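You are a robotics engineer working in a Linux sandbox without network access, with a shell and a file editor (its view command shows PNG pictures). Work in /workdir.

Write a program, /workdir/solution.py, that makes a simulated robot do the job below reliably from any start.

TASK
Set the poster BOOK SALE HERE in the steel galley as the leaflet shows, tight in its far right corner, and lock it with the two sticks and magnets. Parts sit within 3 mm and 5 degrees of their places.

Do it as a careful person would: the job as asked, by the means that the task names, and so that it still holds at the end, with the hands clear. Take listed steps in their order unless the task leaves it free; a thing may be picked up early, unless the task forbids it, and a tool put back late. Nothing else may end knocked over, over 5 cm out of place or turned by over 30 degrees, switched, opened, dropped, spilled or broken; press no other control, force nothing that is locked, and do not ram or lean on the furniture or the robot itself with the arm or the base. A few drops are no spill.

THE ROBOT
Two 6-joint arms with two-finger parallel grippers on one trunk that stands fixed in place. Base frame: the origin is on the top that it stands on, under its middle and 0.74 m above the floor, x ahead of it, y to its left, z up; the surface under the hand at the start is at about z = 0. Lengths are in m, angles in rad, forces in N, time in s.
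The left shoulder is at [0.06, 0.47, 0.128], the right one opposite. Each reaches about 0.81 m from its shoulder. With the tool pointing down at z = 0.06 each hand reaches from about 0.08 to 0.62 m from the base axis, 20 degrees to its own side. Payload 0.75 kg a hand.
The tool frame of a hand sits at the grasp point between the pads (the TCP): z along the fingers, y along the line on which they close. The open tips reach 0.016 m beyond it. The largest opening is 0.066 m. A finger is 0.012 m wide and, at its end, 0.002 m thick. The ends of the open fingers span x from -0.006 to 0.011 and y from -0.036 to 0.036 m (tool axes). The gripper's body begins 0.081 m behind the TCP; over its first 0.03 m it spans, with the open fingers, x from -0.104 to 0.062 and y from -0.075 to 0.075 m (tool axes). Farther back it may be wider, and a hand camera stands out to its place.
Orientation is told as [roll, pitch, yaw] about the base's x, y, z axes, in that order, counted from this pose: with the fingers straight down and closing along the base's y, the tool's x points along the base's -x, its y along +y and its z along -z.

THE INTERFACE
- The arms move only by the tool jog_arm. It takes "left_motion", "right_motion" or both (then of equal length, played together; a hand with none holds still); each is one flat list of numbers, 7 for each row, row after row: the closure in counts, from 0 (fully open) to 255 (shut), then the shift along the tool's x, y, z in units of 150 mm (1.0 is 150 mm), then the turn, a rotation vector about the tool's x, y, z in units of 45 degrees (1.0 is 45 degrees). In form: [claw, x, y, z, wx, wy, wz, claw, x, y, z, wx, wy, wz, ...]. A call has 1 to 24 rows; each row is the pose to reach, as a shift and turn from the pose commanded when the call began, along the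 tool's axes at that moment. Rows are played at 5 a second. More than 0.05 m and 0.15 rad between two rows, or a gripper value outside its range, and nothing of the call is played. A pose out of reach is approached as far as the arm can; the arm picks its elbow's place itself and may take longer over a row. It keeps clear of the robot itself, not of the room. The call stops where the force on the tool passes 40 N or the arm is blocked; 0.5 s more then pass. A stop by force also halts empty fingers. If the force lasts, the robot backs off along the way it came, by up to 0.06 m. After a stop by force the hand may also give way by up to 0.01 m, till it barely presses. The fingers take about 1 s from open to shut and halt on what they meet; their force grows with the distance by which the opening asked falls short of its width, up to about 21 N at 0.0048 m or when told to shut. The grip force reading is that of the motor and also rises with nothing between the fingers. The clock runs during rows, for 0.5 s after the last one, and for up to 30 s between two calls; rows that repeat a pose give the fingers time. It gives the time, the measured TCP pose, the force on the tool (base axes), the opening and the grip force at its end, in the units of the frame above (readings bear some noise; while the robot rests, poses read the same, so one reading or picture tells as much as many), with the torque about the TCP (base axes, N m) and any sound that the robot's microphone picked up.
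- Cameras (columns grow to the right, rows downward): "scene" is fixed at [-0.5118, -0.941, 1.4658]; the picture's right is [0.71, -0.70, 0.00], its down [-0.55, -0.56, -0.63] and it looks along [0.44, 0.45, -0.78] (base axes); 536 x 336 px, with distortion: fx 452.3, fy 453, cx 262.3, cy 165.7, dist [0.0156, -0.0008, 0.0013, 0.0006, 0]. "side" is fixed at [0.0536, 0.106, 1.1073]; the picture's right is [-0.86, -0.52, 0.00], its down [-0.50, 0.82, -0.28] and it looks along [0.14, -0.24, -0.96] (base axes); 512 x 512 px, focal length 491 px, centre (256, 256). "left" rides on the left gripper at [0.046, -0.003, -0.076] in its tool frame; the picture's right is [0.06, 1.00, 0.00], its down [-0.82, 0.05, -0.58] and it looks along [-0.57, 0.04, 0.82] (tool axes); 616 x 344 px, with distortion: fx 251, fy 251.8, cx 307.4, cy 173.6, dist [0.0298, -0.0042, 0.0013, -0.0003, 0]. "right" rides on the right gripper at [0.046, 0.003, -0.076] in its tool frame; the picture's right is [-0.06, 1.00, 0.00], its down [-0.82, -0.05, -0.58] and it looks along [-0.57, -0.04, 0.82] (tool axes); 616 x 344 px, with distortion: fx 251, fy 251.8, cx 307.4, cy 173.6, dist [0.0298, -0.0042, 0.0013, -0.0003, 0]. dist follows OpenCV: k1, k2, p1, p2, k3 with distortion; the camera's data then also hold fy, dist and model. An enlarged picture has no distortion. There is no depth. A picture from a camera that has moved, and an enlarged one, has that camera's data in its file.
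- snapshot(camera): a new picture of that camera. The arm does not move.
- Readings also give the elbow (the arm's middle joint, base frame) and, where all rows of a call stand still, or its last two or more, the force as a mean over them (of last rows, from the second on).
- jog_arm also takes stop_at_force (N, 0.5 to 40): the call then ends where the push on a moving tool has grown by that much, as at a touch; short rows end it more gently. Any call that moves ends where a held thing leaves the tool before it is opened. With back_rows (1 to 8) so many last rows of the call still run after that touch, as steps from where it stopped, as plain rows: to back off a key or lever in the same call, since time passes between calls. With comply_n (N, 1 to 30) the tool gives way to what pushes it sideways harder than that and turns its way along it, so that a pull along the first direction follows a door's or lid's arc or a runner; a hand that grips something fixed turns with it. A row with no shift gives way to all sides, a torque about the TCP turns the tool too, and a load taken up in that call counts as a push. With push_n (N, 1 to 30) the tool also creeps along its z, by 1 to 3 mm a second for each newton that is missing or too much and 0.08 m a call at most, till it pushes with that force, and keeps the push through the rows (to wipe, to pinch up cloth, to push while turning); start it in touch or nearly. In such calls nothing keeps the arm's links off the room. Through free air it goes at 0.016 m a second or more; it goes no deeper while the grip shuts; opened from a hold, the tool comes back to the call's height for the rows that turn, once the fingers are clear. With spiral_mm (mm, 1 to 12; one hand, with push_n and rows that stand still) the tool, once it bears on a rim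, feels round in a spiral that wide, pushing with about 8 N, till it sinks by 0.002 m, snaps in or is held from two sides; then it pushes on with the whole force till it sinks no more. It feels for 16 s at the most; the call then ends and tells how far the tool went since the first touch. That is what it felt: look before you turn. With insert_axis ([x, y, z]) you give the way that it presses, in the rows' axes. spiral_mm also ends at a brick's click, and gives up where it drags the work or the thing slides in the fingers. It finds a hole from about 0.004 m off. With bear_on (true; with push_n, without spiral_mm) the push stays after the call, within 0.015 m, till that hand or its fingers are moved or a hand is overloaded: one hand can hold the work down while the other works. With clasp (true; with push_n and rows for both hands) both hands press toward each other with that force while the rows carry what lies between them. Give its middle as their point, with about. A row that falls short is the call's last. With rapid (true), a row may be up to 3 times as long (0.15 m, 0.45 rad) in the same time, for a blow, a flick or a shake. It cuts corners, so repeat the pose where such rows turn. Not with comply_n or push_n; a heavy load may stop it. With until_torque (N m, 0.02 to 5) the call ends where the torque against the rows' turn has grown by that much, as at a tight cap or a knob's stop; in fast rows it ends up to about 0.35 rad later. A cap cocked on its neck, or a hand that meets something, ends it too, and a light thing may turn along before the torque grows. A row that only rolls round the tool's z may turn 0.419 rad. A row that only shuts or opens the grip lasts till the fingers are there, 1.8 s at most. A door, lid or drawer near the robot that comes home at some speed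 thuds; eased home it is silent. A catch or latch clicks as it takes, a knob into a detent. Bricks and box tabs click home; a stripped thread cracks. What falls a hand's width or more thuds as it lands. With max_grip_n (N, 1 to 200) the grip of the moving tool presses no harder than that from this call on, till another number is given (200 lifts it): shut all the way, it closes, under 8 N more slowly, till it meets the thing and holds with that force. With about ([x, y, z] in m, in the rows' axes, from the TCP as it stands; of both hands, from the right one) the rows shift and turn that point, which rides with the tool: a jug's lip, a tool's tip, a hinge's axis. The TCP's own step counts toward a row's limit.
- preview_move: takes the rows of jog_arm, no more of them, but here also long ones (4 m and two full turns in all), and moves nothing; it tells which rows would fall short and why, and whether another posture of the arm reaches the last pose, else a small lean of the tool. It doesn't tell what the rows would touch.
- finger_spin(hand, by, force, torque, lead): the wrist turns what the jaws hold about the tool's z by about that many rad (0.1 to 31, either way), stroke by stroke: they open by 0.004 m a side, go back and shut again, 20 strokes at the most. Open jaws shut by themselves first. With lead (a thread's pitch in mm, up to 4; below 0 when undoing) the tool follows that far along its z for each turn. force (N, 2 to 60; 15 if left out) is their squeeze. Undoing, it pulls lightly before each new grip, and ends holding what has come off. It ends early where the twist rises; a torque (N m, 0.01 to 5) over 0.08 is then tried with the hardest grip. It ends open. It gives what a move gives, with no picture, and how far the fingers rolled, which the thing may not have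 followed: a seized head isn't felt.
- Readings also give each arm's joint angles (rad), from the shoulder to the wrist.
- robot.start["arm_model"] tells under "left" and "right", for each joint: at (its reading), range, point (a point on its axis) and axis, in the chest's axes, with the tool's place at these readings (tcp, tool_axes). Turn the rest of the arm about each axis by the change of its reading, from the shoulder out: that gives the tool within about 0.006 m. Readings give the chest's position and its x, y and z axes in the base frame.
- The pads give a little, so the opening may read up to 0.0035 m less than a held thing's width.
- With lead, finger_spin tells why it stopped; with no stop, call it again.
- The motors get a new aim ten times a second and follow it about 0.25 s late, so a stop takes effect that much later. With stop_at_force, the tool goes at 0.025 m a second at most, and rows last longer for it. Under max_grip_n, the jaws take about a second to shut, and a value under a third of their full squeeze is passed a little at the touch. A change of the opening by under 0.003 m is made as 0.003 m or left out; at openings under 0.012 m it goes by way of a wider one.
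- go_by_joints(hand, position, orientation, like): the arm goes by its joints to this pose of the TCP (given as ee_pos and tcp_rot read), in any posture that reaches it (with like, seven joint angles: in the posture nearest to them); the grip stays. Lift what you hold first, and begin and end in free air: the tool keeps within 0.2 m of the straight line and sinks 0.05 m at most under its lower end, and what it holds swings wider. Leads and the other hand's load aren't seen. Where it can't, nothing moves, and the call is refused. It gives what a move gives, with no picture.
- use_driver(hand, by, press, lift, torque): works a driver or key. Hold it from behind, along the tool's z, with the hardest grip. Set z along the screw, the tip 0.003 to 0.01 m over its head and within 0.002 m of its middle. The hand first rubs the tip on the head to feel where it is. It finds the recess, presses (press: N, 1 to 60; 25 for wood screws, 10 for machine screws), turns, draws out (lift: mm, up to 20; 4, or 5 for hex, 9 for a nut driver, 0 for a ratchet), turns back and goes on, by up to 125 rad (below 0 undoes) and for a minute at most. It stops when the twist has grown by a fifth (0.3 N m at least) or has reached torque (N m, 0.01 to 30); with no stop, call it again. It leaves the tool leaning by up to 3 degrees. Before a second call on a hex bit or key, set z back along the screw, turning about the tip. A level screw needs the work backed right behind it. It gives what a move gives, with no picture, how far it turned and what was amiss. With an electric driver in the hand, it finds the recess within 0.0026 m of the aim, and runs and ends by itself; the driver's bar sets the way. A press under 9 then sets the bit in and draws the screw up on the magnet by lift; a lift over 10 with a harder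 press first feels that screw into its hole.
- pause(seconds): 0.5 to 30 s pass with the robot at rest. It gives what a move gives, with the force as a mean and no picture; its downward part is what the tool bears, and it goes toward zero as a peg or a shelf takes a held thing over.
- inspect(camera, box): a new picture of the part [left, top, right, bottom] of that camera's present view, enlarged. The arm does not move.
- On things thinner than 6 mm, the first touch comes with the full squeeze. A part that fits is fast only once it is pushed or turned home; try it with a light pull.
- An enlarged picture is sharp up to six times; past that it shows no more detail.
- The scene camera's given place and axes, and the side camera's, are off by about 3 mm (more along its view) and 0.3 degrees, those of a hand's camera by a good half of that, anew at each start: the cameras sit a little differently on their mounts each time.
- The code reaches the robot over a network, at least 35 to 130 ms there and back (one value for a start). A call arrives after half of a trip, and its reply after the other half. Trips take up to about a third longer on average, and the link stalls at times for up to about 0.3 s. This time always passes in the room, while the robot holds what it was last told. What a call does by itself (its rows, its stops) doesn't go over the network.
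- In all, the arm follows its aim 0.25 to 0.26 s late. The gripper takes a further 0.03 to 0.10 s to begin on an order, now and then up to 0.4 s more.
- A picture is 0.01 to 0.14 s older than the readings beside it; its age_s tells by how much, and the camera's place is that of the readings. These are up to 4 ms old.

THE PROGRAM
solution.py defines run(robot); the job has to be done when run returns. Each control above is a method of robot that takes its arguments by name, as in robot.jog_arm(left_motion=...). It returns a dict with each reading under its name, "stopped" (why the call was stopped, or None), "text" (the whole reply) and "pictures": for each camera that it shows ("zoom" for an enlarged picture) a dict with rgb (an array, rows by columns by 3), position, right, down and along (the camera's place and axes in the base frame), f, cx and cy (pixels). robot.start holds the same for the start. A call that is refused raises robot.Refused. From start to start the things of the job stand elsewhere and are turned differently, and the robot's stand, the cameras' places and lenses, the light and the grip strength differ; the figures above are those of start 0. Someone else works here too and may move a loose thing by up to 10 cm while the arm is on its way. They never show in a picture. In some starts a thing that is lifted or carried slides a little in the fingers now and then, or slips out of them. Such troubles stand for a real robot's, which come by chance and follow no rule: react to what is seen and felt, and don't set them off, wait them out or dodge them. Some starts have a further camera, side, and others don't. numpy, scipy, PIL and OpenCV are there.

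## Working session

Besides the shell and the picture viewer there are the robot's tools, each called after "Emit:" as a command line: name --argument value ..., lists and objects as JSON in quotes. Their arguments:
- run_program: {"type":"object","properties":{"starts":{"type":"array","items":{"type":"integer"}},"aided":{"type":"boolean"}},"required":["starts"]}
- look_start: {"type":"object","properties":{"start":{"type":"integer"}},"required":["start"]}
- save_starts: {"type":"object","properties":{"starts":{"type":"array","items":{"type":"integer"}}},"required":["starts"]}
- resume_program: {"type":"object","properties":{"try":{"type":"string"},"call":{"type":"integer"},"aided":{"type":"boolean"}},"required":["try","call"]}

Start 0 reads:
t: 0.0
left_ee_pos: [0.3494, 0.0597, 0.2167]
left_tcp_rot: [0.012, 0.01, 0.0]
left_ft_force: [0.0, -0.2, 0.3]
left_wrist_torque: [0.01, -0.02, -0.01]
left_finger_gap: 0.066
left_grasp_force: 0.0
left_joint angles: [0.956, 0.579, 0.0, 0.756, 0.002, 1.824, 0.956]
left_elbow: [0.1829, 0.2947, 0.346]
right_ee_pos: [0.3399, -0.2445, 0.2716]
right_tcp_rot: [-0.007, 0.009, 0.002]
right_ft_force: [-0.1, 0.2, -0.8]
right_wrist_torque: [0.01, 0.02, 0.02]
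right_finger_gap: 0.066
right_grasp_force: 0.1
right_joint angles: [0.679, 0.017, 0.0, 1.405, 0.0, 1.731, 0.677]
right_elbow: [0.111, -0.429, 0.4269]
chest position: [0.0001, 0.0, 0.1279]
chest axes: [[1.0, 0.0004, 0.0], [-0.0004, 1.0, 0.0], [0.0, 0.0, 1.0]]
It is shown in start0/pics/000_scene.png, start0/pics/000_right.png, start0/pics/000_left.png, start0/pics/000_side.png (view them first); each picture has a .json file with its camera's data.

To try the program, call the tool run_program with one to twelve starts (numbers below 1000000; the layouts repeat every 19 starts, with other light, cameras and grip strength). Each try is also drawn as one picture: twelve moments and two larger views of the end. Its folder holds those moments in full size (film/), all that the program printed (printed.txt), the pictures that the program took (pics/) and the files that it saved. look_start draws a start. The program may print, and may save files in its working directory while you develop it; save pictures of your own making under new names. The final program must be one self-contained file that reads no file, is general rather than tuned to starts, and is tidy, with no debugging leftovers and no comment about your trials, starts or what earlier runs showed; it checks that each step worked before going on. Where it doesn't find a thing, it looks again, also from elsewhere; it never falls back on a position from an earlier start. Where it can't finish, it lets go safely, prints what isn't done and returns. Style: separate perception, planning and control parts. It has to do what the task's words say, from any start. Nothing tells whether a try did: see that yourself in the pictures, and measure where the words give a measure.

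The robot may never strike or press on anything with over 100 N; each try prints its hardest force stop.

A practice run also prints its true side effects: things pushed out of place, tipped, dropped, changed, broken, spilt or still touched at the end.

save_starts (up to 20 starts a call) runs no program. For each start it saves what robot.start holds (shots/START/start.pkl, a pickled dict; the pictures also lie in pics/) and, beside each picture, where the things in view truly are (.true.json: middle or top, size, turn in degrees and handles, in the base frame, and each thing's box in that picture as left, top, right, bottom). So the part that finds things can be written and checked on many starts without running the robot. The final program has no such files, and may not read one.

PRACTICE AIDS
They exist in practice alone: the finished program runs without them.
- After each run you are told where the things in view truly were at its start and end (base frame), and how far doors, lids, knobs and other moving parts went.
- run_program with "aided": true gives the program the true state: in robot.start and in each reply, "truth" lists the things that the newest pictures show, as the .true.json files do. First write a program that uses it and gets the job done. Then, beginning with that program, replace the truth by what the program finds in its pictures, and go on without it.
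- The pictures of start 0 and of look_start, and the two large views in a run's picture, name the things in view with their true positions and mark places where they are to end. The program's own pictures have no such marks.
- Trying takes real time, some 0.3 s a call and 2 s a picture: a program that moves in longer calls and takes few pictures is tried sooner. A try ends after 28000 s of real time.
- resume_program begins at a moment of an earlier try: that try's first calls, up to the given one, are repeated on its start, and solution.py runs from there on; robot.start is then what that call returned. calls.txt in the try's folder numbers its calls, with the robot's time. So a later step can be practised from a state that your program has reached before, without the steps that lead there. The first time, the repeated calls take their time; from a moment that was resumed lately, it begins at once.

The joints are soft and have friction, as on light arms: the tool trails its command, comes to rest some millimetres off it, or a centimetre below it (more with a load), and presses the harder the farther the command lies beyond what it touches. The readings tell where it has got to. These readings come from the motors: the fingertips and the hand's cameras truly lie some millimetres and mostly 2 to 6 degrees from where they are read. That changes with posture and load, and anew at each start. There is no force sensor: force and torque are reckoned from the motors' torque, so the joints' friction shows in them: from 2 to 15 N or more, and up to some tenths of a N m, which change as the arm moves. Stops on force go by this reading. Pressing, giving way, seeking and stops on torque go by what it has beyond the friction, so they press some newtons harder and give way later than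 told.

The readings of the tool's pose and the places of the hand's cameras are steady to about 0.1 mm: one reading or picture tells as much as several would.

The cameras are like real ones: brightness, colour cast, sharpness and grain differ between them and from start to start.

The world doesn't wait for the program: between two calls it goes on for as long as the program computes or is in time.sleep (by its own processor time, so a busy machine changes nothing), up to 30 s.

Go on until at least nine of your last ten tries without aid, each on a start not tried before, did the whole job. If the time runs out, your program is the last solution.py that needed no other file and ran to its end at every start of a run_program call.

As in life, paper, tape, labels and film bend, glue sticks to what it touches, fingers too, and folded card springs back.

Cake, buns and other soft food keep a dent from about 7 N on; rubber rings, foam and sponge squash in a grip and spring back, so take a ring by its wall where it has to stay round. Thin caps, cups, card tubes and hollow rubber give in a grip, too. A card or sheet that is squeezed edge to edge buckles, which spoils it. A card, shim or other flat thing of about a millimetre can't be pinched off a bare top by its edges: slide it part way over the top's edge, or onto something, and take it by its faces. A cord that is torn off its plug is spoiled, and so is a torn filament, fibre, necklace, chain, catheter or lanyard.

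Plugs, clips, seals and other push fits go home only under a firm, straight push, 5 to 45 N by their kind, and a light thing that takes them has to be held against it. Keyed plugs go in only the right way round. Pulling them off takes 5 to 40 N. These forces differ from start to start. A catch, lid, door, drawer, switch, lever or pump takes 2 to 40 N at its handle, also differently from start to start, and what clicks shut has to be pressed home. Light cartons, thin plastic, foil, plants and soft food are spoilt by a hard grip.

```bash
cd /workdir; ls -laR . | head -50; cat start0/pics/*.json; nproc; free -g; python3 -c "import cv2, scipy, numpy; print(cv2.__version__, scipy.__version__, numpy.__version__)"
```

```text
.:
total 16
drwxr-xr-x  4 agent agent 4096 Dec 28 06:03 .
drwxr-xr-x 22 root  root  4096 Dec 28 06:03 ..
drwxr-xr-x  2 agent agent 4096 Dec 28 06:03 pics
drwxr-xr-x  3 agent agent 4096 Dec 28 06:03 start0

./pics:
total 8
drwxr-xr-x 2 agent agent 4096 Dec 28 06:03 .
drwxr-xr-x 4 agent agent 4096 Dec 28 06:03 ..

./start0:
total 12
drwxr-xr-x 3 agent agent 4096 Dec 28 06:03 .
drwxr-xr-x 4 agent agent 4096 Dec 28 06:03 ..
drwxr-xr-x 2 agent agent 4096 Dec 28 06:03 pics

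./start0/pics:
total 1288
drwxr-xr-x 2 agent agent   4096 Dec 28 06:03 .
drwxr-xr-x 3 agent agent   4096 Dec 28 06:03 ..
-rw-r--r-- 1 agent agent    277 Jan  1  1970 000_left.json
-rw-r--r-- 1 agent agent 253623 Jan  1  1970 000_left.png
-rw-r--r-- 1 agent agent    279 Jan  1  1970 000_right.json
-rw-r--r-- 1 agent agent 284758 Jan  1  1970 000_right.png
-rw-r--r-- 1 agent agent    276 Jan  1  1970 000_scene.json
-rw-r--r-- 1 agent agent 290012 Jan  1  1970 000_scene.png
-rw-r--r-- 1 agent agent    198 Jan  1  1970 000_side.json
-rw-r--r-- 1 agent agent 459864 Jan  1  1970 000_side.png
{"position": [0.3033, 0.0555, 0.2929], "right": [-0.0602, 0.9981, 0.0135], "down": [0.8221, 0.0419, 0.5678], "along": [0.5662, 0.0453, -0.8231], "f": 251.0, "cx": 307.4, "cy": 173.6, "fy": 251.8, "dist": [0.0298, -0.0042, 0.0013, -0.0003, 0], "model": "radial", "age_s": 0.018}{"position": [0.2928, -0.2417, 0.348], "right": [0.0589, 0.9982, -0.0076], "down": [0.8213, -0.0441, 0.5687], "along": [0.5675, -0.0398, -0.8224], "f": 251.0, "cx": 307.4, "cy": 173.6, "fy": 251.8, "dist": [0.0298, -0.0042, 0.0013, -0.0003, 0], "model": "radial", "age_s": 0.015}{"position": [-0.5118, -0.941, 1.4658], "right": [0.7149, -0.6993, 0.0], "down": [-0.5451, -0.5573, -0.6263], "along": [0.438, 0.4477, -0.7796], "f": 452.3, "cx": 262.3, "cy": 165.7, "fy": 453.0, "dist": [0.0156, -0.0008, 0.0013, 0.0006, 0], "model": "radial", "age_s": 0.076}{"position": [0.0536, 0.106, 1.1073], "right": [-0.8561, -0.5168, 0.0], "down": [-0.4961, 0.8219, -0.2798], "along": [0.1446, -0.2395, -0.9601], "f": 491.2, "cx": 256.0, "cy": 256.0, "age_s": 0.101}2
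               total        used        free      shared  buff/cache   available
Mem:               3           0           3           0           0           3
Swap:              0           0           0
4.12.0 1.16.1 2.3.5
```

View /workdir/start0/pics/000_scene.png

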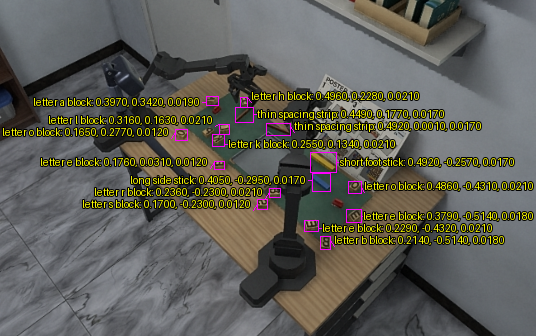

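View /workdir/start0/pics/000_right.png

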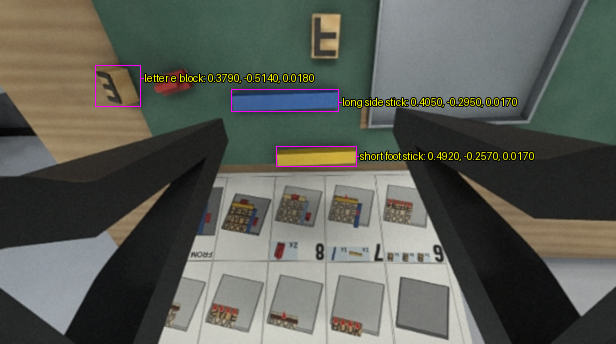

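View /workdir/start0/pics/000_left.png

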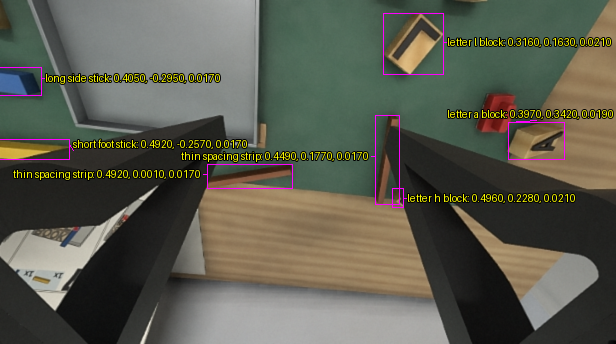

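View /workdir/start0/pics/000_side.png

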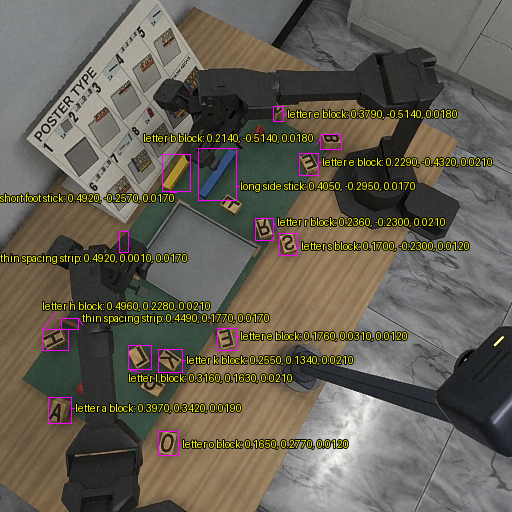

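Emit:
save_starts --starts '[0,1,2,3,4,5,6,7,8,9,10,11,12,13,14,15,16,17,18]'

```text
shots/0: start.pkl, pics/000_scene.true.json, pics/000_right.true.json, pics/000_left.true.json, pics/000_side.true.json
shots/1: start.pkl, pics/000_scene.true.json, pics/000_right.true.json, pics/000_left.true.json, pics/000_side.true.json
shots/2: start.pkl, pics/000_scene.true.json, pics/000_right.true.json, pics/000_left.true.json, pics/000_side.true.json
shots/3: start.pkl, pics/000_scene.true.json, pics/000_right.true.json, pics/000_left.true.json, pics/000_side.true.json
shots/4: start.pkl, pics/000_scene.true.json, pics/000_right.true.json, pics/000_left.true.json, pics/000_side.true.json
shots/5: start.pkl, pics/000_scene.true.json, pics/000_right.true.json, pics/000_left.true.json, pics/000_side.true.json
shots/6: start.pkl, pics/000_scene.true.json, pics/000_right.true.json, pics/000_left.true.json, pics/000_side.true.json
shots/7: start.pkl, pics/000_scene.true.json, pics/000_right.true.json, pics/000_left.true.json, pics/000_side.true.json
shots/8: start.pkl, pics/000_scene.true.json, pics/000_right.true.json, pics/000_left.true.json, pics/000_side.true.json
shots/9: start.pkl, pics/000_scene.true.json, pics/000_right.true.json, pics/000_left.true.json, pics/000_side.true.json
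shots/10: start.pkl, pics/000_scene.true.json, pics/000_right.true.json, pics/000_left.true.json, pics/000_side.true.json
shots/11: start.pkl, pics/000_scene.true.json, pics/000_right.true.json, pics/000_left.true.json, pics/000_side.true.json
shots/12: start.pkl, pics/000_scene.true.json, pics/000_right.true.json, pics/000_left.true.json, pics/000_side.true.json
shots/13: start.pkl, pics/000_scene.true.json, pics/000_right.true.json, pics/000_left.true.json, pics/000_side.true.json
shots/14: start.pkl, pics/000_scene.true.json, pics/000_right.true.json, pics/000_left.true.json, pics/000_side.true.json
shots/15: start.pkl, pics/000_scene.true.json, pics/000_right.true.json, pics/000_left.true.json, pics/000_side.true.json
shots/16: start.pkl, pics/000_scene.true.json, pics/000_right.true.json, pics/000_left.true.json, pics/000_side.true.json
shots/17: start.pkl, pics/000_scene.true.json, pics/000_right.true.json, pics/000_left.true.json, pics/000_side.true.json
shots/18: start.pkl, pics/000_scene.true.json, pics/000_right.true.json, pics/000_left.true.json, pics/000_side.true.json
```

```bash
cd /workdir; ls -R shots/0; cat shots/0/pics/000_side.true.json; python3 -c "
import pickle
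d=pickle.load(open('shots/0/start.pkl','rb'))
for k,v in d.items():
    if k=='pictures':
        for c,p in v.items(): print(c,{a:(b if a!='rgb' else b.shape) for a,b in p.items()})
    else: print(k,':',v)
"
```

```text
shots/0:
pics
start.pkl

shots/0/pics:
000_left.json
000_left.png
000_left.true.json
000_right.json
000_right.png
000_right.true.json
000_scene.json
000_scene.png
000_scene.true.json
000_side.json
000_side.png
000_side.true.json
{"time_s": 0.0, "things": [{"name": "letter b block", "centre": [0.214, -0.514, 0.018], "size": [0.03, 0.042, 0.023], "yaw": -48.0, "tilt": 17, "foot_top_z": [0.0, 0.037], "box": [320, 134, 341, 149]}, {"name": "letter o block", "centre": [0.165, 0.277, 0.012], "size": [0.03, 0.042, 0.023], "yaw": -160.0, "tilt": 0, "foot_top_z": [0.0, 0.023], "box": [158, 431, 178, 455]}, {"name": "letter o block", "centre": [0.486, -0.431, 0.021], "size": [0.03, 0.042, 0.023], "yaw": 97.0, "tilt": 0, "foot_top_z": [0.009, 0.032]}, {"name": "letter k block", "centre": [0.255, 0.134, 0.021], "size": [0.03, 0.042, 0.023], "yaw": -93.0, "tilt": 0, "foot_top_z": [0.009, 0.032], "box": [158, 349, 182, 372]}, {"name": "thin spacing strip", "centre": [0.492, 0.001, 0.017], "size": [0.12, 0.008, 0.016], "yaw": -72.0, "tilt": 0, "foot_top_z": [0.009, 0.025], "box": [119, 231, 128, 252]}, {"name": "letter s block", "centre": [0.17, -0.23, 0.012], "size": [0.03, 0.042, 0.023], "yaw": 46.0, "tilt": 0, "foot_top_z": [0.0, 0.023], "box": [279, 233, 297, 255]}, {"name": "letter a block", "centre": [0.397, 0.342, 0.019], "size": [0.03, 0.042, 0.023], "yaw": -168.0, "tilt": 19, "foot_top_z": [0.0, 0.038], "box": [48, 397, 71, 423]}, {"name": "letter l block", "centre": [0.316, 0.163, 0.021], "size": [0.03, 0.042, 0.023], "yaw": -116.0, "tilt": 0, "foot_top_z":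 [0.009, 0.032], "box": [128, 345, 151, 369]}, {"name": "letter e block", "centre": [0.176, 0.031, 0.012], "size": [0.03, 0.042, 0.023], "yaw": -133.0, "tilt": 0, "foot_top_z": [0.0, 0.023], "box": [217, 328, 236, 350]}, {"name": "thin spacing strip", "centre": [0.449, 0.177, 0.017], "size": [0.12, 0.008, 0.016], "yaw": -172.0, "tilt": 0, "foot_top_z": [0.009, 0.025], "box": [61, 318, 78, 329]}, {"name": "letter h block", "centre": [0.496, 0.228, 0.021], "size": [0.03, 0.042, 0.023], "yaw": 149.0, "tilt": 0, "foot_top_z": [0.009, 0.032], "box": [42, 329, 68, 350]}, {"name": "letter e block", "centre": [0.229, -0.432, 0.021], "size": [0.03, 0.042, 0.023], "yaw": -124.0, "tilt": 0, "foot_top_z": [0.009, 0.032], "box": [299, 153, 318, 175]}, {"name": "letter r block", "centre": [0.236, -0.23, 0.021], "size": [0.03, 0.042, 0.023], "yaw": 49.0, "tilt": 0, "foot_top_z": [0.009, 0.032], "box": [255, 218, 273, 240]}, {"name": "letter e block", "centre": [0.379, -0.514, 0.018], "size": [0.03, 0.042, 0.023], "yaw": 84.0, "tilt": 25, "foot_top_z": [0.0, 0.035], "box": [273, 106, 283, 121]}, {"name": "long side stick", "centre": [0.405, -0.295, 0.017], "size": [0.14, 0.02, 0.016], "yaw": -90.0, "tilt": 0, "foot_top_z": [0.009, 0.025], "box": [198, 148, 236, 200]}, {"name": "short foot stick", "centre": [0.492, -0.257, 0.017], "size": [0.118, 0.02, 0.016], "yaw": -89.0, "tilt": 0, "foot_top_z": [0.009, 0.025], "box": [162, 154, 190, 191]}]}stopped : None
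text : t: 0.0
left_ee_pos: [0.3494, 0.0597, 0.2167]
left_tcp_rot: [0.012, 0.01, 0.0]
left_ft_force: [0.0, -0.2, 0.3]
left_wrist_torque: [0.01, -0.02, -0.01]
left_finger_gap: 0.066
left_grasp_force: 0.0
left_joint angles: [0.956, 0.579, 0.0, 0.756, 0.002, 1.824, 0.956]
left_elbow: [0.1829, 0.2947, 0.346]
right_ee_pos: [0.3399, -0.2445, 0.2716]
right_tcp_rot: [-0.007, 0.009, 0.002]
right_ft_force: [-0.1, 0.2, -0.8]
right_wrist_torque: [0.01, 0.02, 0.02]
right_finger_gap: 0.066
right_grasp_force: 0.1
right_joint angles: [0.679, 0.017, 0.0, 1.405, 0.0, 1.731, 0.677]
right_elbow: [0.111, -0.429, 0.4269]
chest position: [0.0001, 0.0, 0.1279]
chest axes: [[1.0, 0.0004, 0.0], [-0.0004, 1.0, 0.0], [0.0, 0.0, 1.0]]
t : 0.0
left_ee_pos : [0.3494, 0.0597, 0.2167]
left_tcp_rot : [0.012, 0.01, 0.0]
left_ft_force : [0.0, -0.2, 0.3]
left_wrist_torque : [0.01, -0.02, -0.01]
left_finger_gap : 0.066
left_grasp_force : 0.0
left_joint angles : [0.956, 0.579, 0.0, 0.756, 0.002, 1.824, 0.956]
left_elbow : [0.1829, 0.2947, 0.346]
right_ee_pos : [0.3399, -0.2445, 0.2716]
right_tcp_rot : [-0.007, 0.009, 0.002]
right_ft_force : [-0.1, 0.2, -0.8]
right_wrist_torque : [0.01, 0.02, 0.02]
right_finger_gap : 0.066
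right_grasp_force : 0.1
right_joint angles : [0.679, 0.017, 0.0, 1.405, 0.0, 1.731, 0.677]
right_elbow : [0.111, -0.429, 0.4269]
chest position : [0.0001, 0.0, 0.1279]
chest axes : [[1.0, 0.0004, 0.0], [-0.0004, 1.0, 0.0], [0.0, 0.0, 1.0]]
scene {'position': array([-0.5118, -0.941 ,  1.4658]), 'right': array([ 0.7149, -0.6993,  0.    ]), 'down': array([-0.5451, -0.5573, -0.6263]), 'along': array([ 0.438 ,  0.4477, -0.7796]), 'f': 452.3, 'cx': 262.3, 'cy': 165.7, 'fy': 453.0, 'dist': array([ 0.0156, -0.0008,  0.0013,  0.0006,  0.    ]), 'model': 'radial', 'age_s': 0.076, 'rgb': (336, 536, 3)}
right {'position': array([ 0.2928, -0.2417,  0.348 ]), 'right': array([ 0.0589,  0.9982, -0.0076]), 'down': array([ 0.8213, -0.0441,  0.5687]), 'along': array([ 0.5675, -0.0398, -0.8224]), 'f': 251.0, 'cx': 307.4, 'cy': 173.6, 'fy': 251.8, 'dist': array([ 0.0298, -0.0042,  0.0013, -0.0003,  0.    ]), 'model': 'radial', 'age_s': 0.015, 'rgb': (344, 616, 3)}
left {'position': array([0.3033, 0.0555, 0.2929]), 'right': array([-0.0602,  0.9981,  0.0135]), 'down': array([0.8221, 0.0419, 0.5678]), 'along': array([ 0.5662,  0.0453, -0.8231]), 'f': 251.0, 'cx': 307.4, 'cy': 173.6, 'fy': 251.8, 'dist': array([ 0.0298, -0.0042,  0.0013, -0.0003,  0.    ]), 'model': 'radial', 'age_s': 0.018, 'rgb': (344, 616, 3)}
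side {'position': array([0.0536, 0.106 , 1.1073]), 'right': array([-0.8561, -0.5168,  0.    ]), 'down': array([-0.4961,  0.8219, -0.2798]), 'along': array([ 0.1446, -0.2395, -0.9601]), 'f': 491.2, 'cx': 256.0, 'cy': 256.0, 'age_s': 0.101, 'rgb': (512, 512, 3)}
arm_model : {'left': {'at': [0.95644, 0.57962, 0.0, 0.75573, 0.00157, 1.823, 0.95609], 'range': [[-3.05433, 3.05433], [-1.81514, 1.22173], [0.0, 0.0], [0.03491, 3.10669], [-3.05433, 3.05433], [-1.8326, 2.19911], [-3.05433, 3.05433]], 'point': [[0.06, 0.47, -0.048], [0.06, 0.47, 0.0], [0.06, 0.47, 0.0], [0.1834, 0.295, 0.2184], [0.2956, 0.1361, 0.2651], [0.3516, 0.0567, 0.2885], [0.3505, 0.058, 0.1837]], 'axis': [[0.0, 0.0, -1.0], [0.8171, 0.5765, 0.0], [0.0, 0.0, 0.0], [0.8171, 0.5765, 0.0], [-0.5606, 0.7945, -0.2334], [0.8173, 0.5762, -0.0016], [0.0109, -0.0127, 0.9999]], 'slides': [False, False, False, False, False, False, False], 'tcp': [0.3495, 0.0592, 0.0887], 'tool_axes': [[-1.0, -0.0001, 0.0101], [0.0, 0.9999, 0.0127], [-0.0101, 0.0127, -0.9999]]}, 'right': {'at': [0.67823, 0.01815, 0.0, 1.40447, -0.00017, 1.73102, 0.67684], 'range': [[-3.05433, 3.05433], [-1.81514, 1.22173], [0.0, 0.0], [0.03491, 3.10669], [-3.05433, 3.05433], [-1.8326, 2.19911], [-3.05433, 3.05433]], 'point': [[0.06, -0.47, -0.048], [0.06, -0.47, 0.0], [0.06, -0.47, 0.0], [0.1106, -0.4292, 0.2989], [0.2646, -0.3051, 0.3285], [0.3416, -0.2431, 0.3432], [0.3407, -0.2439, 0.2385]], 'axis': [[0.0, 0.0, 1.0], [-0.6274, 0.7787, 0.0], [0.0, 0.0, 0.0], [-0.6274, 0.7787, 0.0], [0.7701, 0.6205, 0.1477], [-0.6274, 0.7787, -0.0003], [-0.0091, -0.0077, -0.9999]], 'slides': [False, False, False, False, False, False, False], 'tcp': [0.3399, -0.2446, 0.1435], 'tool_axes': [[-1.0, -0.0005, 0.0083], [-0.0006, 1.0, -0.0077], [-0.0083, -0.0077, -0.9999]]}}
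```

```bash
cd /workdir; mkdir -p tmp; python3 -c "
import pickle, cv2, numpy as np
ims=[]
for s in range(19):
    d=pickle.load(open(f'shots/{s}/start.pkl','rb'))
    print(s, list(d['pictures'].keys()), d['left_ee_pos'], d['right_ee_pos'], d['left_tcp_rot'],d['right_tcp_rot'], {c:(p['rgb'].shape,p['f'],np.round(p['position'],2).tolist()) for c,p in d['pictures'].items()})
    ims.append(d['pictures']['scene']['rgb'][:,:,::-1])
H=max(i.shape[0] for i in ims);W=max(i.shape[1] for i in ims)
for k in range(0,19,6):
    out=np.zeros((H*2,W*3,3),np.uint8)
    for j,i in enumerate(ims[k:k+6]):
        out[(j//3)*H:(j//3)*H+i.shape[0],(j%3)*W:(j%3)*W+i.shape[1]]=i
    cv2.imwrite(f'tmp/scene{k}.png',out)
"
```

```text
0 ['scene', 'right', 'left', 'side'] [0.3494, 0.0597, 0.2167] [0.3399, -0.2445, 0.2716] [0.012, 0.01, 0.0] [-0.007, 0.009, 0.002] {'scene': ((336, 536, 3), 452.3, [-0.51, -0.94, 1.47]), 'right': ((344, 616, 3), 251.0, [0.29, -0.24, 0.35]), 'left': ((344, 616, 3), 251.0, [0.3, 0.06, 0.29]), 'side': ((512, 512, 3), 491.2, [0.05, 0.11, 1.11])}
1 ['scene', 'right', 'left', 'side'] [0.3162, 0.1602, 0.2697] [0.2794, -0.0779, 0.2592] [0.009, 0.005, -0.002] [-0.014, 0.007, 0.002] {'scene': ((336, 536, 3), 452.3, [-0.28, -0.66, 0.78]), 'right': ((344, 616, 3), 251.0, [0.23, -0.07, 0.34]), 'left': ((344, 616, 3), 251.0, [0.27, 0.16, 0.35]), 'side': ((512, 512, 3), 676.2, [-0.15, -0.33, 1.43])}
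2 ['scene', 'right', 'left', 'side'] [0.2834, 0.2121, 0.3047] [0.2877, -0.0366, 0.244] [0.005, 0.005, -0.002] [-0.012, 0.007, 0.002] {'scene': ((336, 536, 3), 452.3, [-0.34, -1.04, 1.38]), 'right': ((344, 616, 3), 251.0, [0.24, -0.03, 0.32]), 'left': ((344, 616, 3), 251.0, [0.24, 0.21, 0.38]), 'side': ((512, 512, 3), 532.3, [-0.12, -0.04, 1.08])}
3 ['scene', 'right', 'left', 'side'] [0.3351, 0.1126, 0.219] [0.3259, -0.1384, 0.2184] [0.009, 0.009, -0.001] [-0.011, 0.009, 0.002] {'scene': ((336, 536, 3), 314.5, [0.07, 0.59, 0.88]), 'right': ((344, 616, 3), 251.0, [0.28, -0.13, 0.29]), 'left': ((344, 616, 3), 251.0, [0.29, 0.11, 0.29]), 'side': ((512, 512, 3), 429.1, [0.01, -0.24, 1.06])}
4 ['scene', 'right', 'left', 'side'] [0.3322, 0.1243, 0.2454] [0.3901, -0.2497, 0.2196] [0.01, 0.007, -0.002] [-0.009, 0.005, -0.002] {'scene': ((336, 536, 3), 452.3, [-0.45, -1.21, 1.16]), 'right': ((344, 616, 3), 251.0, [0.34, -0.25, 0.3]), 'left': ((344, 616, 3), 251.0, [0.29, 0.12, 0.32]), 'side': ((512, 512, 3), 443.0, [0.08, 0.01, 1.11])}
5 ['scene', 'right', 'left', 'side'] [0.3325, 0.2545, 0.268] [0.3517, -0.0428, 0.2172] [0.007, 0.007, 0.0] [-0.012, 0.009, 0.002] {'scene': ((336, 536, 3), 430.3, [-0.15, -0.59, 0.78]), 'right': ((344, 616, 3), 251.0, [0.31, -0.04, 0.29]), 'left': ((344, 616, 3), 251.0, [0.29, 0.25, 0.34]), 'side': ((512, 512, 3), 703.4, [-0.21, 0.03, 1.41])}
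6 ['scene', 'right', 'left', 'side'] [0.3358, 0.1144, 0.2675] [0.3594, -0.213, 0.22] [0.01, 0.009, 0.0] [-0.005, 0.011, 0.002] {'scene': ((336, 536, 3), 347.0, [0.51, 0.75, 0.67]), 'right': ((344, 616, 3), 251.0, [0.31, -0.21, 0.3]), 'left': ((344, 616, 3), 251.0, [0.29, 0.11, 0.34]), 'side': ((512, 512, 3), 464.8, [0.0, -0.05, 1.11])}
7 ['scene', 'right', 'left', 'side'] [0.3613, 0.211, 0.2198] [0.3519, -0.041, 0.2166] [0.007, 0.009, 0.0] [-0.012, 0.009, 0.002] {'scene': ((336, 536, 3), 452.3, [-0.21, -0.96, 1.51]), 'right': ((344, 616, 3), 251.0, [0.3, -0.04, 0.29]), 'left': ((344, 616, 3), 251.0, [0.32, 0.21, 0.3]), 'side': ((512, 512, 3), 473.5, [0.02, -0.15, 1.11])}
8 ['scene', 'right', 'left', 'side'] [0.2986, 0.1921, 0.2727] [0.34, -0.0991, 0.2172] [0.009, 0.005, 0.0] [-0.012, 0.009, 0.002] {'scene': ((336, 536, 3), 452.3, [-0.25, -0.9, 0.89]), 'right': ((344, 616, 3), 251.0, [0.29, -0.1, 0.29]), 'left': ((344, 616, 3), 251.0, [0.25, 0.19, 0.35]), 'side': ((512, 512, 3), 435.2, [-0.06, 0.32, 1.05])}
9 ['scene', 'right', 'left', 'side'] [0.3256, 0.1402, 0.2188] [0.3267, -0.1377, 0.2186] [0.011, 0.007, 0.0] [-0.011, 0.009, 0.0] {'scene': ((336, 536, 3), 419.7, [-0.34, 0.51, 0.64]), 'right': ((344, 616, 3), 251.0, [0.28, -0.13, 0.29]), 'left': ((344, 616, 3), 251.0, [0.28, 0.14, 0.3]), 'side': ((512, 512, 3), 616.7, [0.35, 0.01, 1.47])}
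10 ['scene', 'right', 'left', 'side'] [0.3699, 0.197, 0.2189] [0.3363, -0.1114, 0.2183] [0.009, 0.007, 0.0] [-0.009, 0.005, 0.002] {'scene': ((336, 536, 3), 452.3, [-0.67, -1.09, 1.22]), 'right': ((344, 616, 3), 251.0, [0.29, -0.11, 0.29]), 'left': ((344, 616, 3), 251.0, [0.32, 0.19, 0.3]), 'side': ((512, 512, 3), 611.5, [0.38, 0.03, 1.47])}
11 ['scene', 'right', 'left', 'side'] [0.3433, 0.2391, 0.2418] [0.2883, -0.0341, 0.2494] [0.007, 0.009, -0.002] [-0.012, 0.007, 0.002] {'scene': ((336, 536, 3), 452.3, [-0.37, -0.81, 0.94]), 'right': ((344, 616, 3), 251.0, [0.24, -0.03, 0.33]), 'left': ((344, 616, 3), 251.0, [0.3, 0.24, 0.32]), 'side': ((512, 512, 3), 587.3, [0.33, -0.47, 1.38])}
12 ['scene', 'right', 'left', 'side'] [0.404, 0.3411, 0.2601] [0.2797, -0.0756, 0.2538] [0.003, 0.007, 0.0] [-0.01, 0.005, 0.001] {'scene': ((336, 536, 3), 396.6, [-0.12, 0.72, 0.74]), 'right': ((344, 616, 3), 251.0, [0.24, -0.07, 0.33]), 'left': ((344, 616, 3), 251.0, [0.36, 0.34, 0.34]), 'side': ((512, 512, 3), 583.0, [-0.26, 0.11, 1.38])}
13 ['scene', 'right', 'left', 'side'] [0.3254, 0.1406, 0.2186] [0.3261, -0.1391, 0.2573] [0.01, 0.007, -0.002] [-0.007, 0.007, 0.002] {'scene': ((336, 536, 3), 452.3, [0.56, -1.08, 0.94]), 'right': ((344, 616, 3), 251.0, [0.28, -0.14, 0.33]), 'left': ((344, 616, 3), 251.0, [0.28, 0.14, 0.29]), 'side': ((512, 512, 3), 685.5, [-0.24, 0.03, 1.42])}
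14 ['scene', 'right', 'left', 'side'] [0.3383, 0.104, 0.2176] [0.3262, -0.1379, 0.2187] [0.012, 0.009, -0.001] [-0.011, 0.008, 0.0] {'scene': ((336, 536, 3), 452.3, [-0.28, -0.82, 1.12]), 'right': ((344, 616, 3), 251.0, [0.28, -0.14, 0.3]), 'left': ((344, 616, 3), 251.0, [0.29, 0.1, 0.29]), 'side': ((512, 512, 3), 590.9, [0.3, 0.06, 1.5])}
15 ['scene', 'right', 'left', 'side'] [0.3663, 0.2023, 0.2193] [0.3395, -0.1014, 0.2175] [0.007, 0.007, 0.002] [-0.012, 0.009, 0.002] {'scene': ((336, 536, 3), 452.3, [-0.33, -1.0, 1.45]), 'right': ((344, 616, 3), 251.0, [0.29, -0.1, 0.29]), 'left': ((344, 616, 3), 251.0, [0.32, 0.2, 0.3]), 'side': ((512, 512, 3), 497.0, [-0.0, 0.02, 1.06])}
16 ['scene', 'right', 'left', 'side'] [0.3316, 0.1251, 0.2184] [0.3529, -0.2243, 0.2194] [0.009, 0.007, -0.002] [-0.009, 0.009, 0.002] {'scene': ((336, 536, 3), 452.3, [-0.49, -1.07, 1.37]), 'right': ((344, 616, 3), 251.0, [0.31, -0.22, 0.3]), 'left': ((344, 616, 3), 251.0, [0.29, 0.12, 0.29]), 'side': ((512, 512, 3), 428.3, [-0.01, -0.3, 1.08])}
17 ['scene', 'right', 'left', 'side'] [0.3371, 0.1087, 0.2182] [0.3298, -0.1285, 0.2186] [0.012, 0.007, 0.0] [-0.01, 0.009, 0.002] {'scene': ((336, 536, 3), 452.3, [-0.44, -0.75, 1.0]), 'right': ((344, 616, 3), 251.0, [0.28, -0.13, 0.3]), 'left': ((344, 616, 3), 251.0, [0.29, 0.1, 0.29]), 'side': ((512, 512, 3), 655.5, [-0.14, -0.26, 1.4])}
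18 ['scene', 'right', 'left', 'side'] [0.3423, 0.0905, 0.2176] [0.3646, -0.2053, 0.2189] [0.01, 0.009, -0.002] [-0.009, 0.009, 0.0] {'scene': ((336, 536, 3), 452.3, [0.54, 1.03, 0.87]), 'right': ((344, 616, 3), 251.0, [0.32, -0.2, 0.3]), 'left': ((344, 616, 3), 251.0, [0.3, 0.09, 0.29]), 'side': ((512, 512, 3), 494.9, [-0.04, -0.31, 1.09])}
```

View /workdir/tmp/scene0.png

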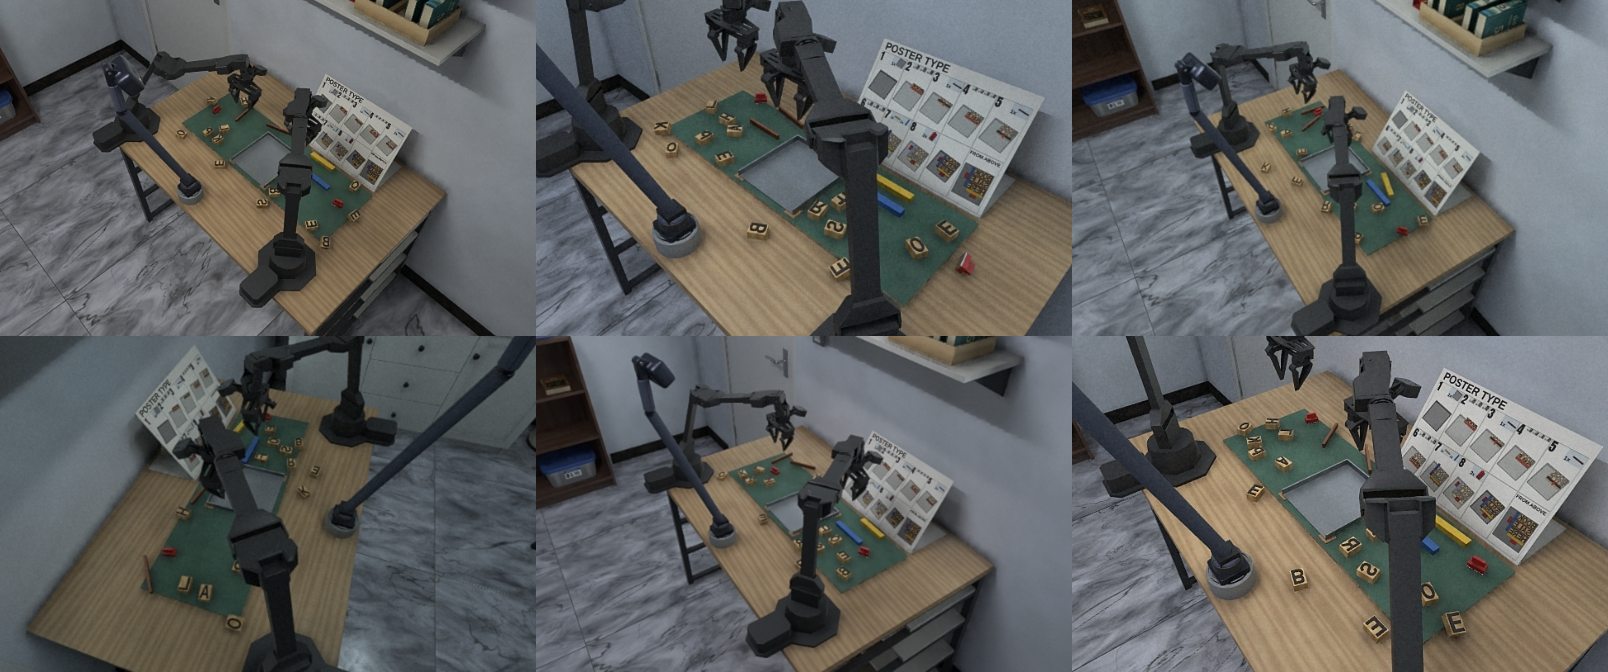

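```bash
cd /workdir; cat > solution.py <<'EOF'
import numpy as np, pickle
from scipy.spatial.transform import Rotation as Rot
R0=np.diag([-1.,1,-1])
def rotm(rpy): return Rot.from_euler('xyz',rpy).as_matrix()@R0
def run(robot):
    s=robot.start
    print(s.get('truth'))
    r=robot.go_by_joints(hand='left',position=[0.25,0.40,0.30],orientation=[0,0,0])
    print(r['text'])
    r=robot.go_by_joints(hand='right',position=[0.42,-0.25,0.22],orientation=[0,-0.35,0])
    print(r['text'])
    r=robot.snapshot(camera='right')
    print(r['text'], r.keys())
    r=robot.go_by_joints(hand='right',position=[0.36,-0.25,0.25],orientation=[0,0.0,0])
    r=robot.snapshot(camera='right')
    r=robot.go_by_joints(hand='right',position=[0.25,-0.45,0.30],orientation=[0,0.0,0])
    r=robot.snapshot(camera='side')
    r=robot.snapshot(camera='scene')
    for box in ([340,30,440,130],[400,60,510,170],[310,100,420,200],[380,130,480,220],[180,120,330,230]):
        r=robot.inspect(camera='scene',box=box)
        print(r['text'],{k:(v if k!='rgb' else v.shape) for k,v in r['pictures']['zoom'].items()})
    print(r.get('truth'))
EOF
```

```text
(no output)
```

Emit:
run_program --starts '[5]' --aided true

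```text
start 5: the program ran to its end; ended at 7 s after 13 calls; force stops 0; side effects: none; picture: runs/002_start5/film.png
truly, at the start (base frame, m): letter b block middle [0.114, -0.089, 0.012], turned 161.0 degrees; letter o block middle [0.286, 0.481, 0.021], turned 119.0 degrees; letter o block middle [0.304, -0.285, 0.021], turned -20.0 degrees; letter k block middle [0.276, 0.401, 0.021], turned -111.0 degrees; thin spacing strip middle [0.499, 0.141, 0.017], turned 56.0 degrees; letter s block middle [0.242, -0.17, 0.021], turned -163.0 degrees; letter a block middle [0.291, 0.26, 0.021], turned -172.0 degrees; letter l block middle [0.372, 0.378, 0.021], turned 47.0 degrees; letter e block middle [0.174, 0.211, 0.012], turned 120.0 degrees; thin spacing strip middle [0.482, 0.3, 0.017], turned 34.0 degrees; letter h block middle [0.369, 0.454, 0.021], turned -133.0 degrees; letter e block middle [0.17, -0.279, 0.012], turned 2.0 degrees; letter r block middle [0.255, -0.091, 0.021], turned -88.0 degrees; letter e block middle [0.298, -0.365, 0.018], turned 158.0 degrees; long side stick middle [0.405, -0.145, 0.017], turned -90.0 degrees; short foot stick middle [0.477, -0.185, 0.017], turned -87.0 degrees
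truly, at the end (base frame, m): letter b block middle [0.114, -0.089, 0.012], turned 161.0 degrees; letter o block middle [0.286, 0.481, 0.021], turned 119.0 degrees; letter o block middle [0.304, -0.285, 0.021], turned -20.0 degrees; letter k block middle [0.276, 0.401, 0.021], turned -111.0 degrees; thin spacing strip middle [0.499, 0.141, 0.017], turned 56.0 degrees; letter s block middle [0.242, -0.17, 0.021], turned -163.0 degrees; letter a block middle [0.291, 0.26, 0.021], turned -172.0 degrees; letter l block middle [0.372, 0.378, 0.021], turned 47.0 degrees; letter e block middle [0.174, 0.211, 0.012], turned 120.0 degrees; thin spacing strip middle [0.482, 0.3, 0.017], turned 34.0 degrees; letter h block middle [0.369, 0.454, 0.021], turned -133.0 degrees; letter e block middle [0.17, -0.279, 0.012], turned 2.0 degrees; letter r block middle [0.255, -0.091, 0.021], turned -88.0 degrees; letter e block middle [0.298, -0.365, 0.018], turned 158.0 degrees; long side stick middle [0.405, -0.145, 0.017], turned -90.0 degrees; short foot stick middle [0.477, -0.185, 0.017], turned -87.0 degrees
array([-0.4109, -0.555 , -0.7233]), 'along': array([ 0.4304,  0.5813, -0.6906]), 'f': 1300.4, 'cx': 290.1, 'cy': 138.0, 'age_s': 0.089, 'rgb': (332, 536, 3)}
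[{'name': 'letter b block', 'centre': [0.114, -0.089, 0.012], 'size': [0.03, 0.042, 0.023], 'yaw': 161.0, 'tilt': 0, 'foot_top_z': [0.0, 0.023]}, {'name': 'letter o block', 'centre': [0.286, 0.481, 0.021], 'size': [0.03, 0.042, 0.023], 'yaw': 119.0, 'tilt': 0, 'foot_top_z': [0.009, 0.032]}, {'name': 'letter o block', 'centre': [0.304, -0.285, 0.021], 'size': [0.03, 0.042, 0.023], 'yaw': -20.0, 'tilt': 0, 'foot_top_z': [0.009, 0.032]}, {'name': 'letter k block', 'centre': [0.276, 0.401, 0.021], 'size': [0.03, 0.042, 0.023], 'yaw': -111.0, 'tilt': 0, 'foot_top_z': [0.009, 0.032]}, {'name': 'thin spacing strip', 'centre': [0.499, 0.141, 0.017], 'size': [0.12, 0.008, 0.016], 'yaw': 56.0, 'tilt': 0, 'foot_top_z': [0.009, 0.025]}, {'name': 'letter s block', 'centre': [0.242, -0.17, 0.021], 'size': [0.03, 0.042, 0.023], 'yaw': -163.0, 'tilt': 0, 'foot_top_z': [0.009, 0.032]}, {'name': 'letter a block', 'centre': [0.291, 0.26, 0.021], 'size': [0.03, 0.042, 0.023], 'yaw': -172.0, 'tilt': 0, 'foot_top_z': [0.009, 0.032]}, {'name': 'letter l block', 'centre': [0.372, 0.378, 0.021], 'size': [0.03, 0.042, 0.023], 'yaw': 47.0, 'tilt': 0, 'foot_top_z': [0.009, 0.032]}, {'name': 'letter e block', 'centre': [0.174, 0.211, 0.012], 'size': [0.03, 0.042, 0.023], 'yaw': 120.0, 'tilt': 0, 'foot_top_z': [0.0, 0.023]}, {'name': 'thin spacing strip', 'centre': [0.482, 0.3, 0.017], 'size': [0.12, 0.008, 0.016], 'yaw': 34.0, 'tilt': 0, 'foot_top_z': [0.009, 0.025]}, {'name': 'letter h block', 'centre': [0.369, 0.454, 0.021], 'size': [0.03, 0.042, 0.023], 'yaw': -133.0, 'tilt': 0, 'foot_top_z': [0.009, 0.032]}, {'name': 'letter e block', 'centre': [0.17, -0.279, 0.012], 'size': [0.03, 0.042, 0.023], 'yaw': 2.0, 'tilt': 0, 'foot_top_z': [0.0, 0.023]}, {'name': 'letter r block', 'centre': [0.255, -0.091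, 0.021], 'size': [0.03, 0.042, 0.023], 'yaw': -88.0, 'tilt': 0, 'foot_top_z': [0.009, 0.032]}, {'name': 'letter e block', 'centre': [0.298, -0.365, 0.018], 'size': [0.03, 0.042, 0.023], 'yaw': 158.0, 'tilt': 16, 'foot_top_z': [0.0, 0.037]}, {'name': 'long side stick', 'centre': [0.405, -0.145, 0.017], 'size': [0.14, 0.02, 0.016], 'yaw': -90.0, 'tilt': 0, 'foot_top_z': [0.009, 0.025]}, {'name': 'short foot stick', 'centre': [0.477, -0.185, 0.017], 'size': [0.118, 0.02, 0.016], 'yaw': -87.0, 'tilt': 0, 'foot_top_z': [0.009, 0.025]}]
```

```bash
cd /workdir; ls -R runs/002_start5; cut -c1-600 runs/002_start5/printed.txt; cat runs/002_start5/calls.txt
```

```text
runs/002_start5:
calls.txt
film
film.png
pics
printed.txt
solution.py

runs/002_start5/film:
00_0s.png
01_0s.png
02_6s.png
03_6s.png
04_6s.png
05_6s.png
06_6s.png
07_6s.png
08_6s.png
09_6s.png
10_7s.png
11_7s.png

runs/002_start5/pics:
000_left.json
000_left.png
000_right.json
000_right.png
000_scene.json
000_scene.png
000_side.json
000_side.png
003_right.json
003_right.png
005_right.json
005_right.png
008_side.json
008_side.png
009_scene.json
009_scene.png
010_zoom.json
010_zoom.png
011_zoom.json
011_zoom.png
012_zoom.json
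012_zoom.png
013_zoom.json
013_zoom.png
014_zoom.json
014_zoom.png
[{'name': 'letter b block', 'centre': [0.114, -0.089, 0.012], 'size': [0.03, 0.042, 0.023], 'yaw': 161.0, 'tilt': 0, 'foot_top_z': [0.0, 0.023]}, {'name': 'letter o block', 'centre': [0.286, 0.481, 0.021], 'size': [0.03, 0.042, 0.023], 'yaw': 119.0, 'tilt': 0, 'foot_top_z': [0.009, 0.032]}, {'name': 'letter o block', 'centre': [0.304, -0.285, 0.021], 'size': [0.03, 0.042, 0.023], 'yaw': -20.0, 'tilt': 0, 'foot_top_z': [0.009, 0.032]}, {'name': 'letter k block', 'centre': [0.276, 0.401, 0.021], 'size': [0.03, 0.042, 0.023], 'yaw': -111.0, 'tilt': 0, 'foot_top_z': [0.009, 0.032]}, {'name': 'thin
t: 1.3
left_ee_pos: [0.2546, 0.3976, 0.297]
left_tcp_rot: [0.003, 0.011, 0.0]
left_ft_force: [8.6, -4.1, 6.3]
left_wrist_torque: [-0.13, -0.32, 0.05]
left_finger_gap: 0.066
left_grasp_force: 0.1
left_joint angles: [0.356, -0.463, 0.0, 1.785, 0.0, 1.831, 0.354]
left_elbow: [-0.016, 0.4981, 0.423]
right_ee_pos: [0.3517, -0.0428, 0.2171]
right_tcp_rot: [-0.012, 0.009, 0.002]
right_ft_force: [0.8, 1.6, 1.0]
right_wrist_torque: [-0.05, 0.08, 0.03]
right_finger_gap: 0.066
right_grasp_force: 0.2
right_joint angles: [0.972, 0.682, 0.0, 0.572, 0.002, 1.902, 0.97]
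right_elbow: [0.1931, -0.276, 0.323]
chest position: [0.0, 0.0001, 0.1279]
chest axes: [[1.0, 0.0, 0.0], [0.0, 1.0, 0.0], [0.0, 0.0, 1.0]]
t: 3.2
left_ee_pos: [0.2541, 0.3981, 0.2958]
left_tcp_rot: [0.005, 0.014, 0.002]
left_ft_force: [7.7, -3.9, 6.0]
left_wrist_torque: [-0.07, -0.22, 0.02]
left_finger_gap: 0.066
left_grasp_force: 0.0
left_joint angles: [0.353, -0.464, 0.0, 1.791, 0.0, 1.831, 0.354]
left_elbow: [-0.016, 0.4981, 0.423]
right_ee_pos: [0.4207, -0.2465, 0.205]
right_tcp_rot: [-0.018, -0.314, 0.002]
right_ft_force: [10.5, 9.2, 3.7]
right_wrist_torque: [-0.1, 0.26, -0.06]
right_finger_gap: 0.066
right_grasp_force: 0.1
right_joint angles: [0.649, 0.058, 0.0, 1.611, -0.213, 1.237, 0.695]
right_elbow: [0.121, -0.4242, 0.4241]
chest position: [0.0, 0.0001, 0.1279]
chest axes: [[1.0, 0.0, 0.0], [0.0, 1.0, 0.0], [0.0, 0.0, 1.0]]
taken dict_keys(['stopped', 'text', 'taken', 'truth', 'pictures'])
3.33 times; it has an f, cx and cy of its own {'position': array([-0.1549, -0.5883,  0.7757]), 'right': array([ 0.8037, -0.5951,  0.    ]), 'down': array([-0.4109, -0.555 , -0.7233]), 'along': array([ 0.4304,  0.5813, -0.6906]), 'f': 1431.3, 'cx': -155.6, 'cy': 450.2, 'age_s': 0.099, 'rgb': (332, 536, 3)}
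3.03 times; it has an f, cx and cy of its own {'position': array([-0.1549, -0.5883,  0.7757]), 'right': array([ 0.8037, -0.5951,  0.    ]), 'down': array([-0.4109, -0.555 , -0.7233]), 'along': array([ 0.4304,  0.5813, -0.6906]), 'f': 1303.3, 'cx': -301.8, 'cy': 319.0, 'age_s': 0.066, 'rgb': (332, 536, 3)}
3.32 times; it has an f, cx and cy of its own {'position': array([-0.1549, -0.5883,  0.7757]), 'right': array([ 0.8037, -0.5951,  0.    ]), 'down': array([-0.4109, -0.555 , -0.7233]), 'along': array([ 0.4304,  0.5813, -0.6906]), 'f': 1430.1, 'cx': -72.7, 'cy': 217.9, 'age_s': 0.099, 'rgb': (332, 536, 3)}
3.70 times; it has an f, cx and cy of its own {'position': array([-0.1549, -0.5883,  0.7757]), 'right': array([ 0.8037, -0.5951,  0.    ]), 'down': array([-0.4109, -0.555 , -0.7233]), 'along': array([ 0.4304,  0.5813, -0.6906]), 'f': 1591.5, 'cx': -350.1, 'cy': 131.7, 'age_s': 0.056, 'rgb': (332, 536, 3)}
3.02 times; it has an f, cx and cy of its own {'position': array([-0.1549, -0.5883,  0.7757]), 'right': array([ 0.8037, -0.5951,  0.    ]), 'down': array([-0.4109, -0.555 , -0.7233]), 'along': array([ 0.4304,  0.5813, -0.6906]), 'f': 1300.4, 'cx': 290.1, 'cy': 138.0, 'age_s': 0.089, 'rgb': (332, 536, 3)}
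[{'name': 'letter b block', 'centre': [0.114, -0.089, 0.012], 'size': [0.03, 0.042, 0.023], 'yaw': 161.0, 'tilt': 0, 'foot_top_z': [0.0, 0.023]}, {'name': 'letter o block', 'centre': [0.286, 0.481, 0.021], 'size': [0.03, 0.042, 0.023], 'yaw': 119.0, 'tilt': 0, 'foot_top_z': [0.009, 0.032]}, {'name': 'letter o block', 'centre': [0.304, -0.285, 0.021], 'size': [0.03, 0.042, 0.023], 'yaw': -20.0, 'tilt': 0, 'foot_top_z': [0.009, 0.032]}, {'name': 'letter k block', 'centre': [0.276, 0.401, 0.021], 'size': [0.03, 0.042, 0.023], 'yaw': -111.0, 'tilt': 0, 'foot_top_z': [0.009, 0.032]}, {'name': 'thin
1 1.3 s go_by_joints
2 3.2 s go_by_joints
3 3.3 s snapshot
4 4.6 s go_by_joints
5 4.7 s snapshot
6 6.2 s go_by_joints
7 6.2 s snapshot
8 6.3 s snapshot
9 6.4 s inspect
10 6.5 s inspect
11 6.6 s inspect
12 6.7 s inspect
13 6.8 s inspect
```

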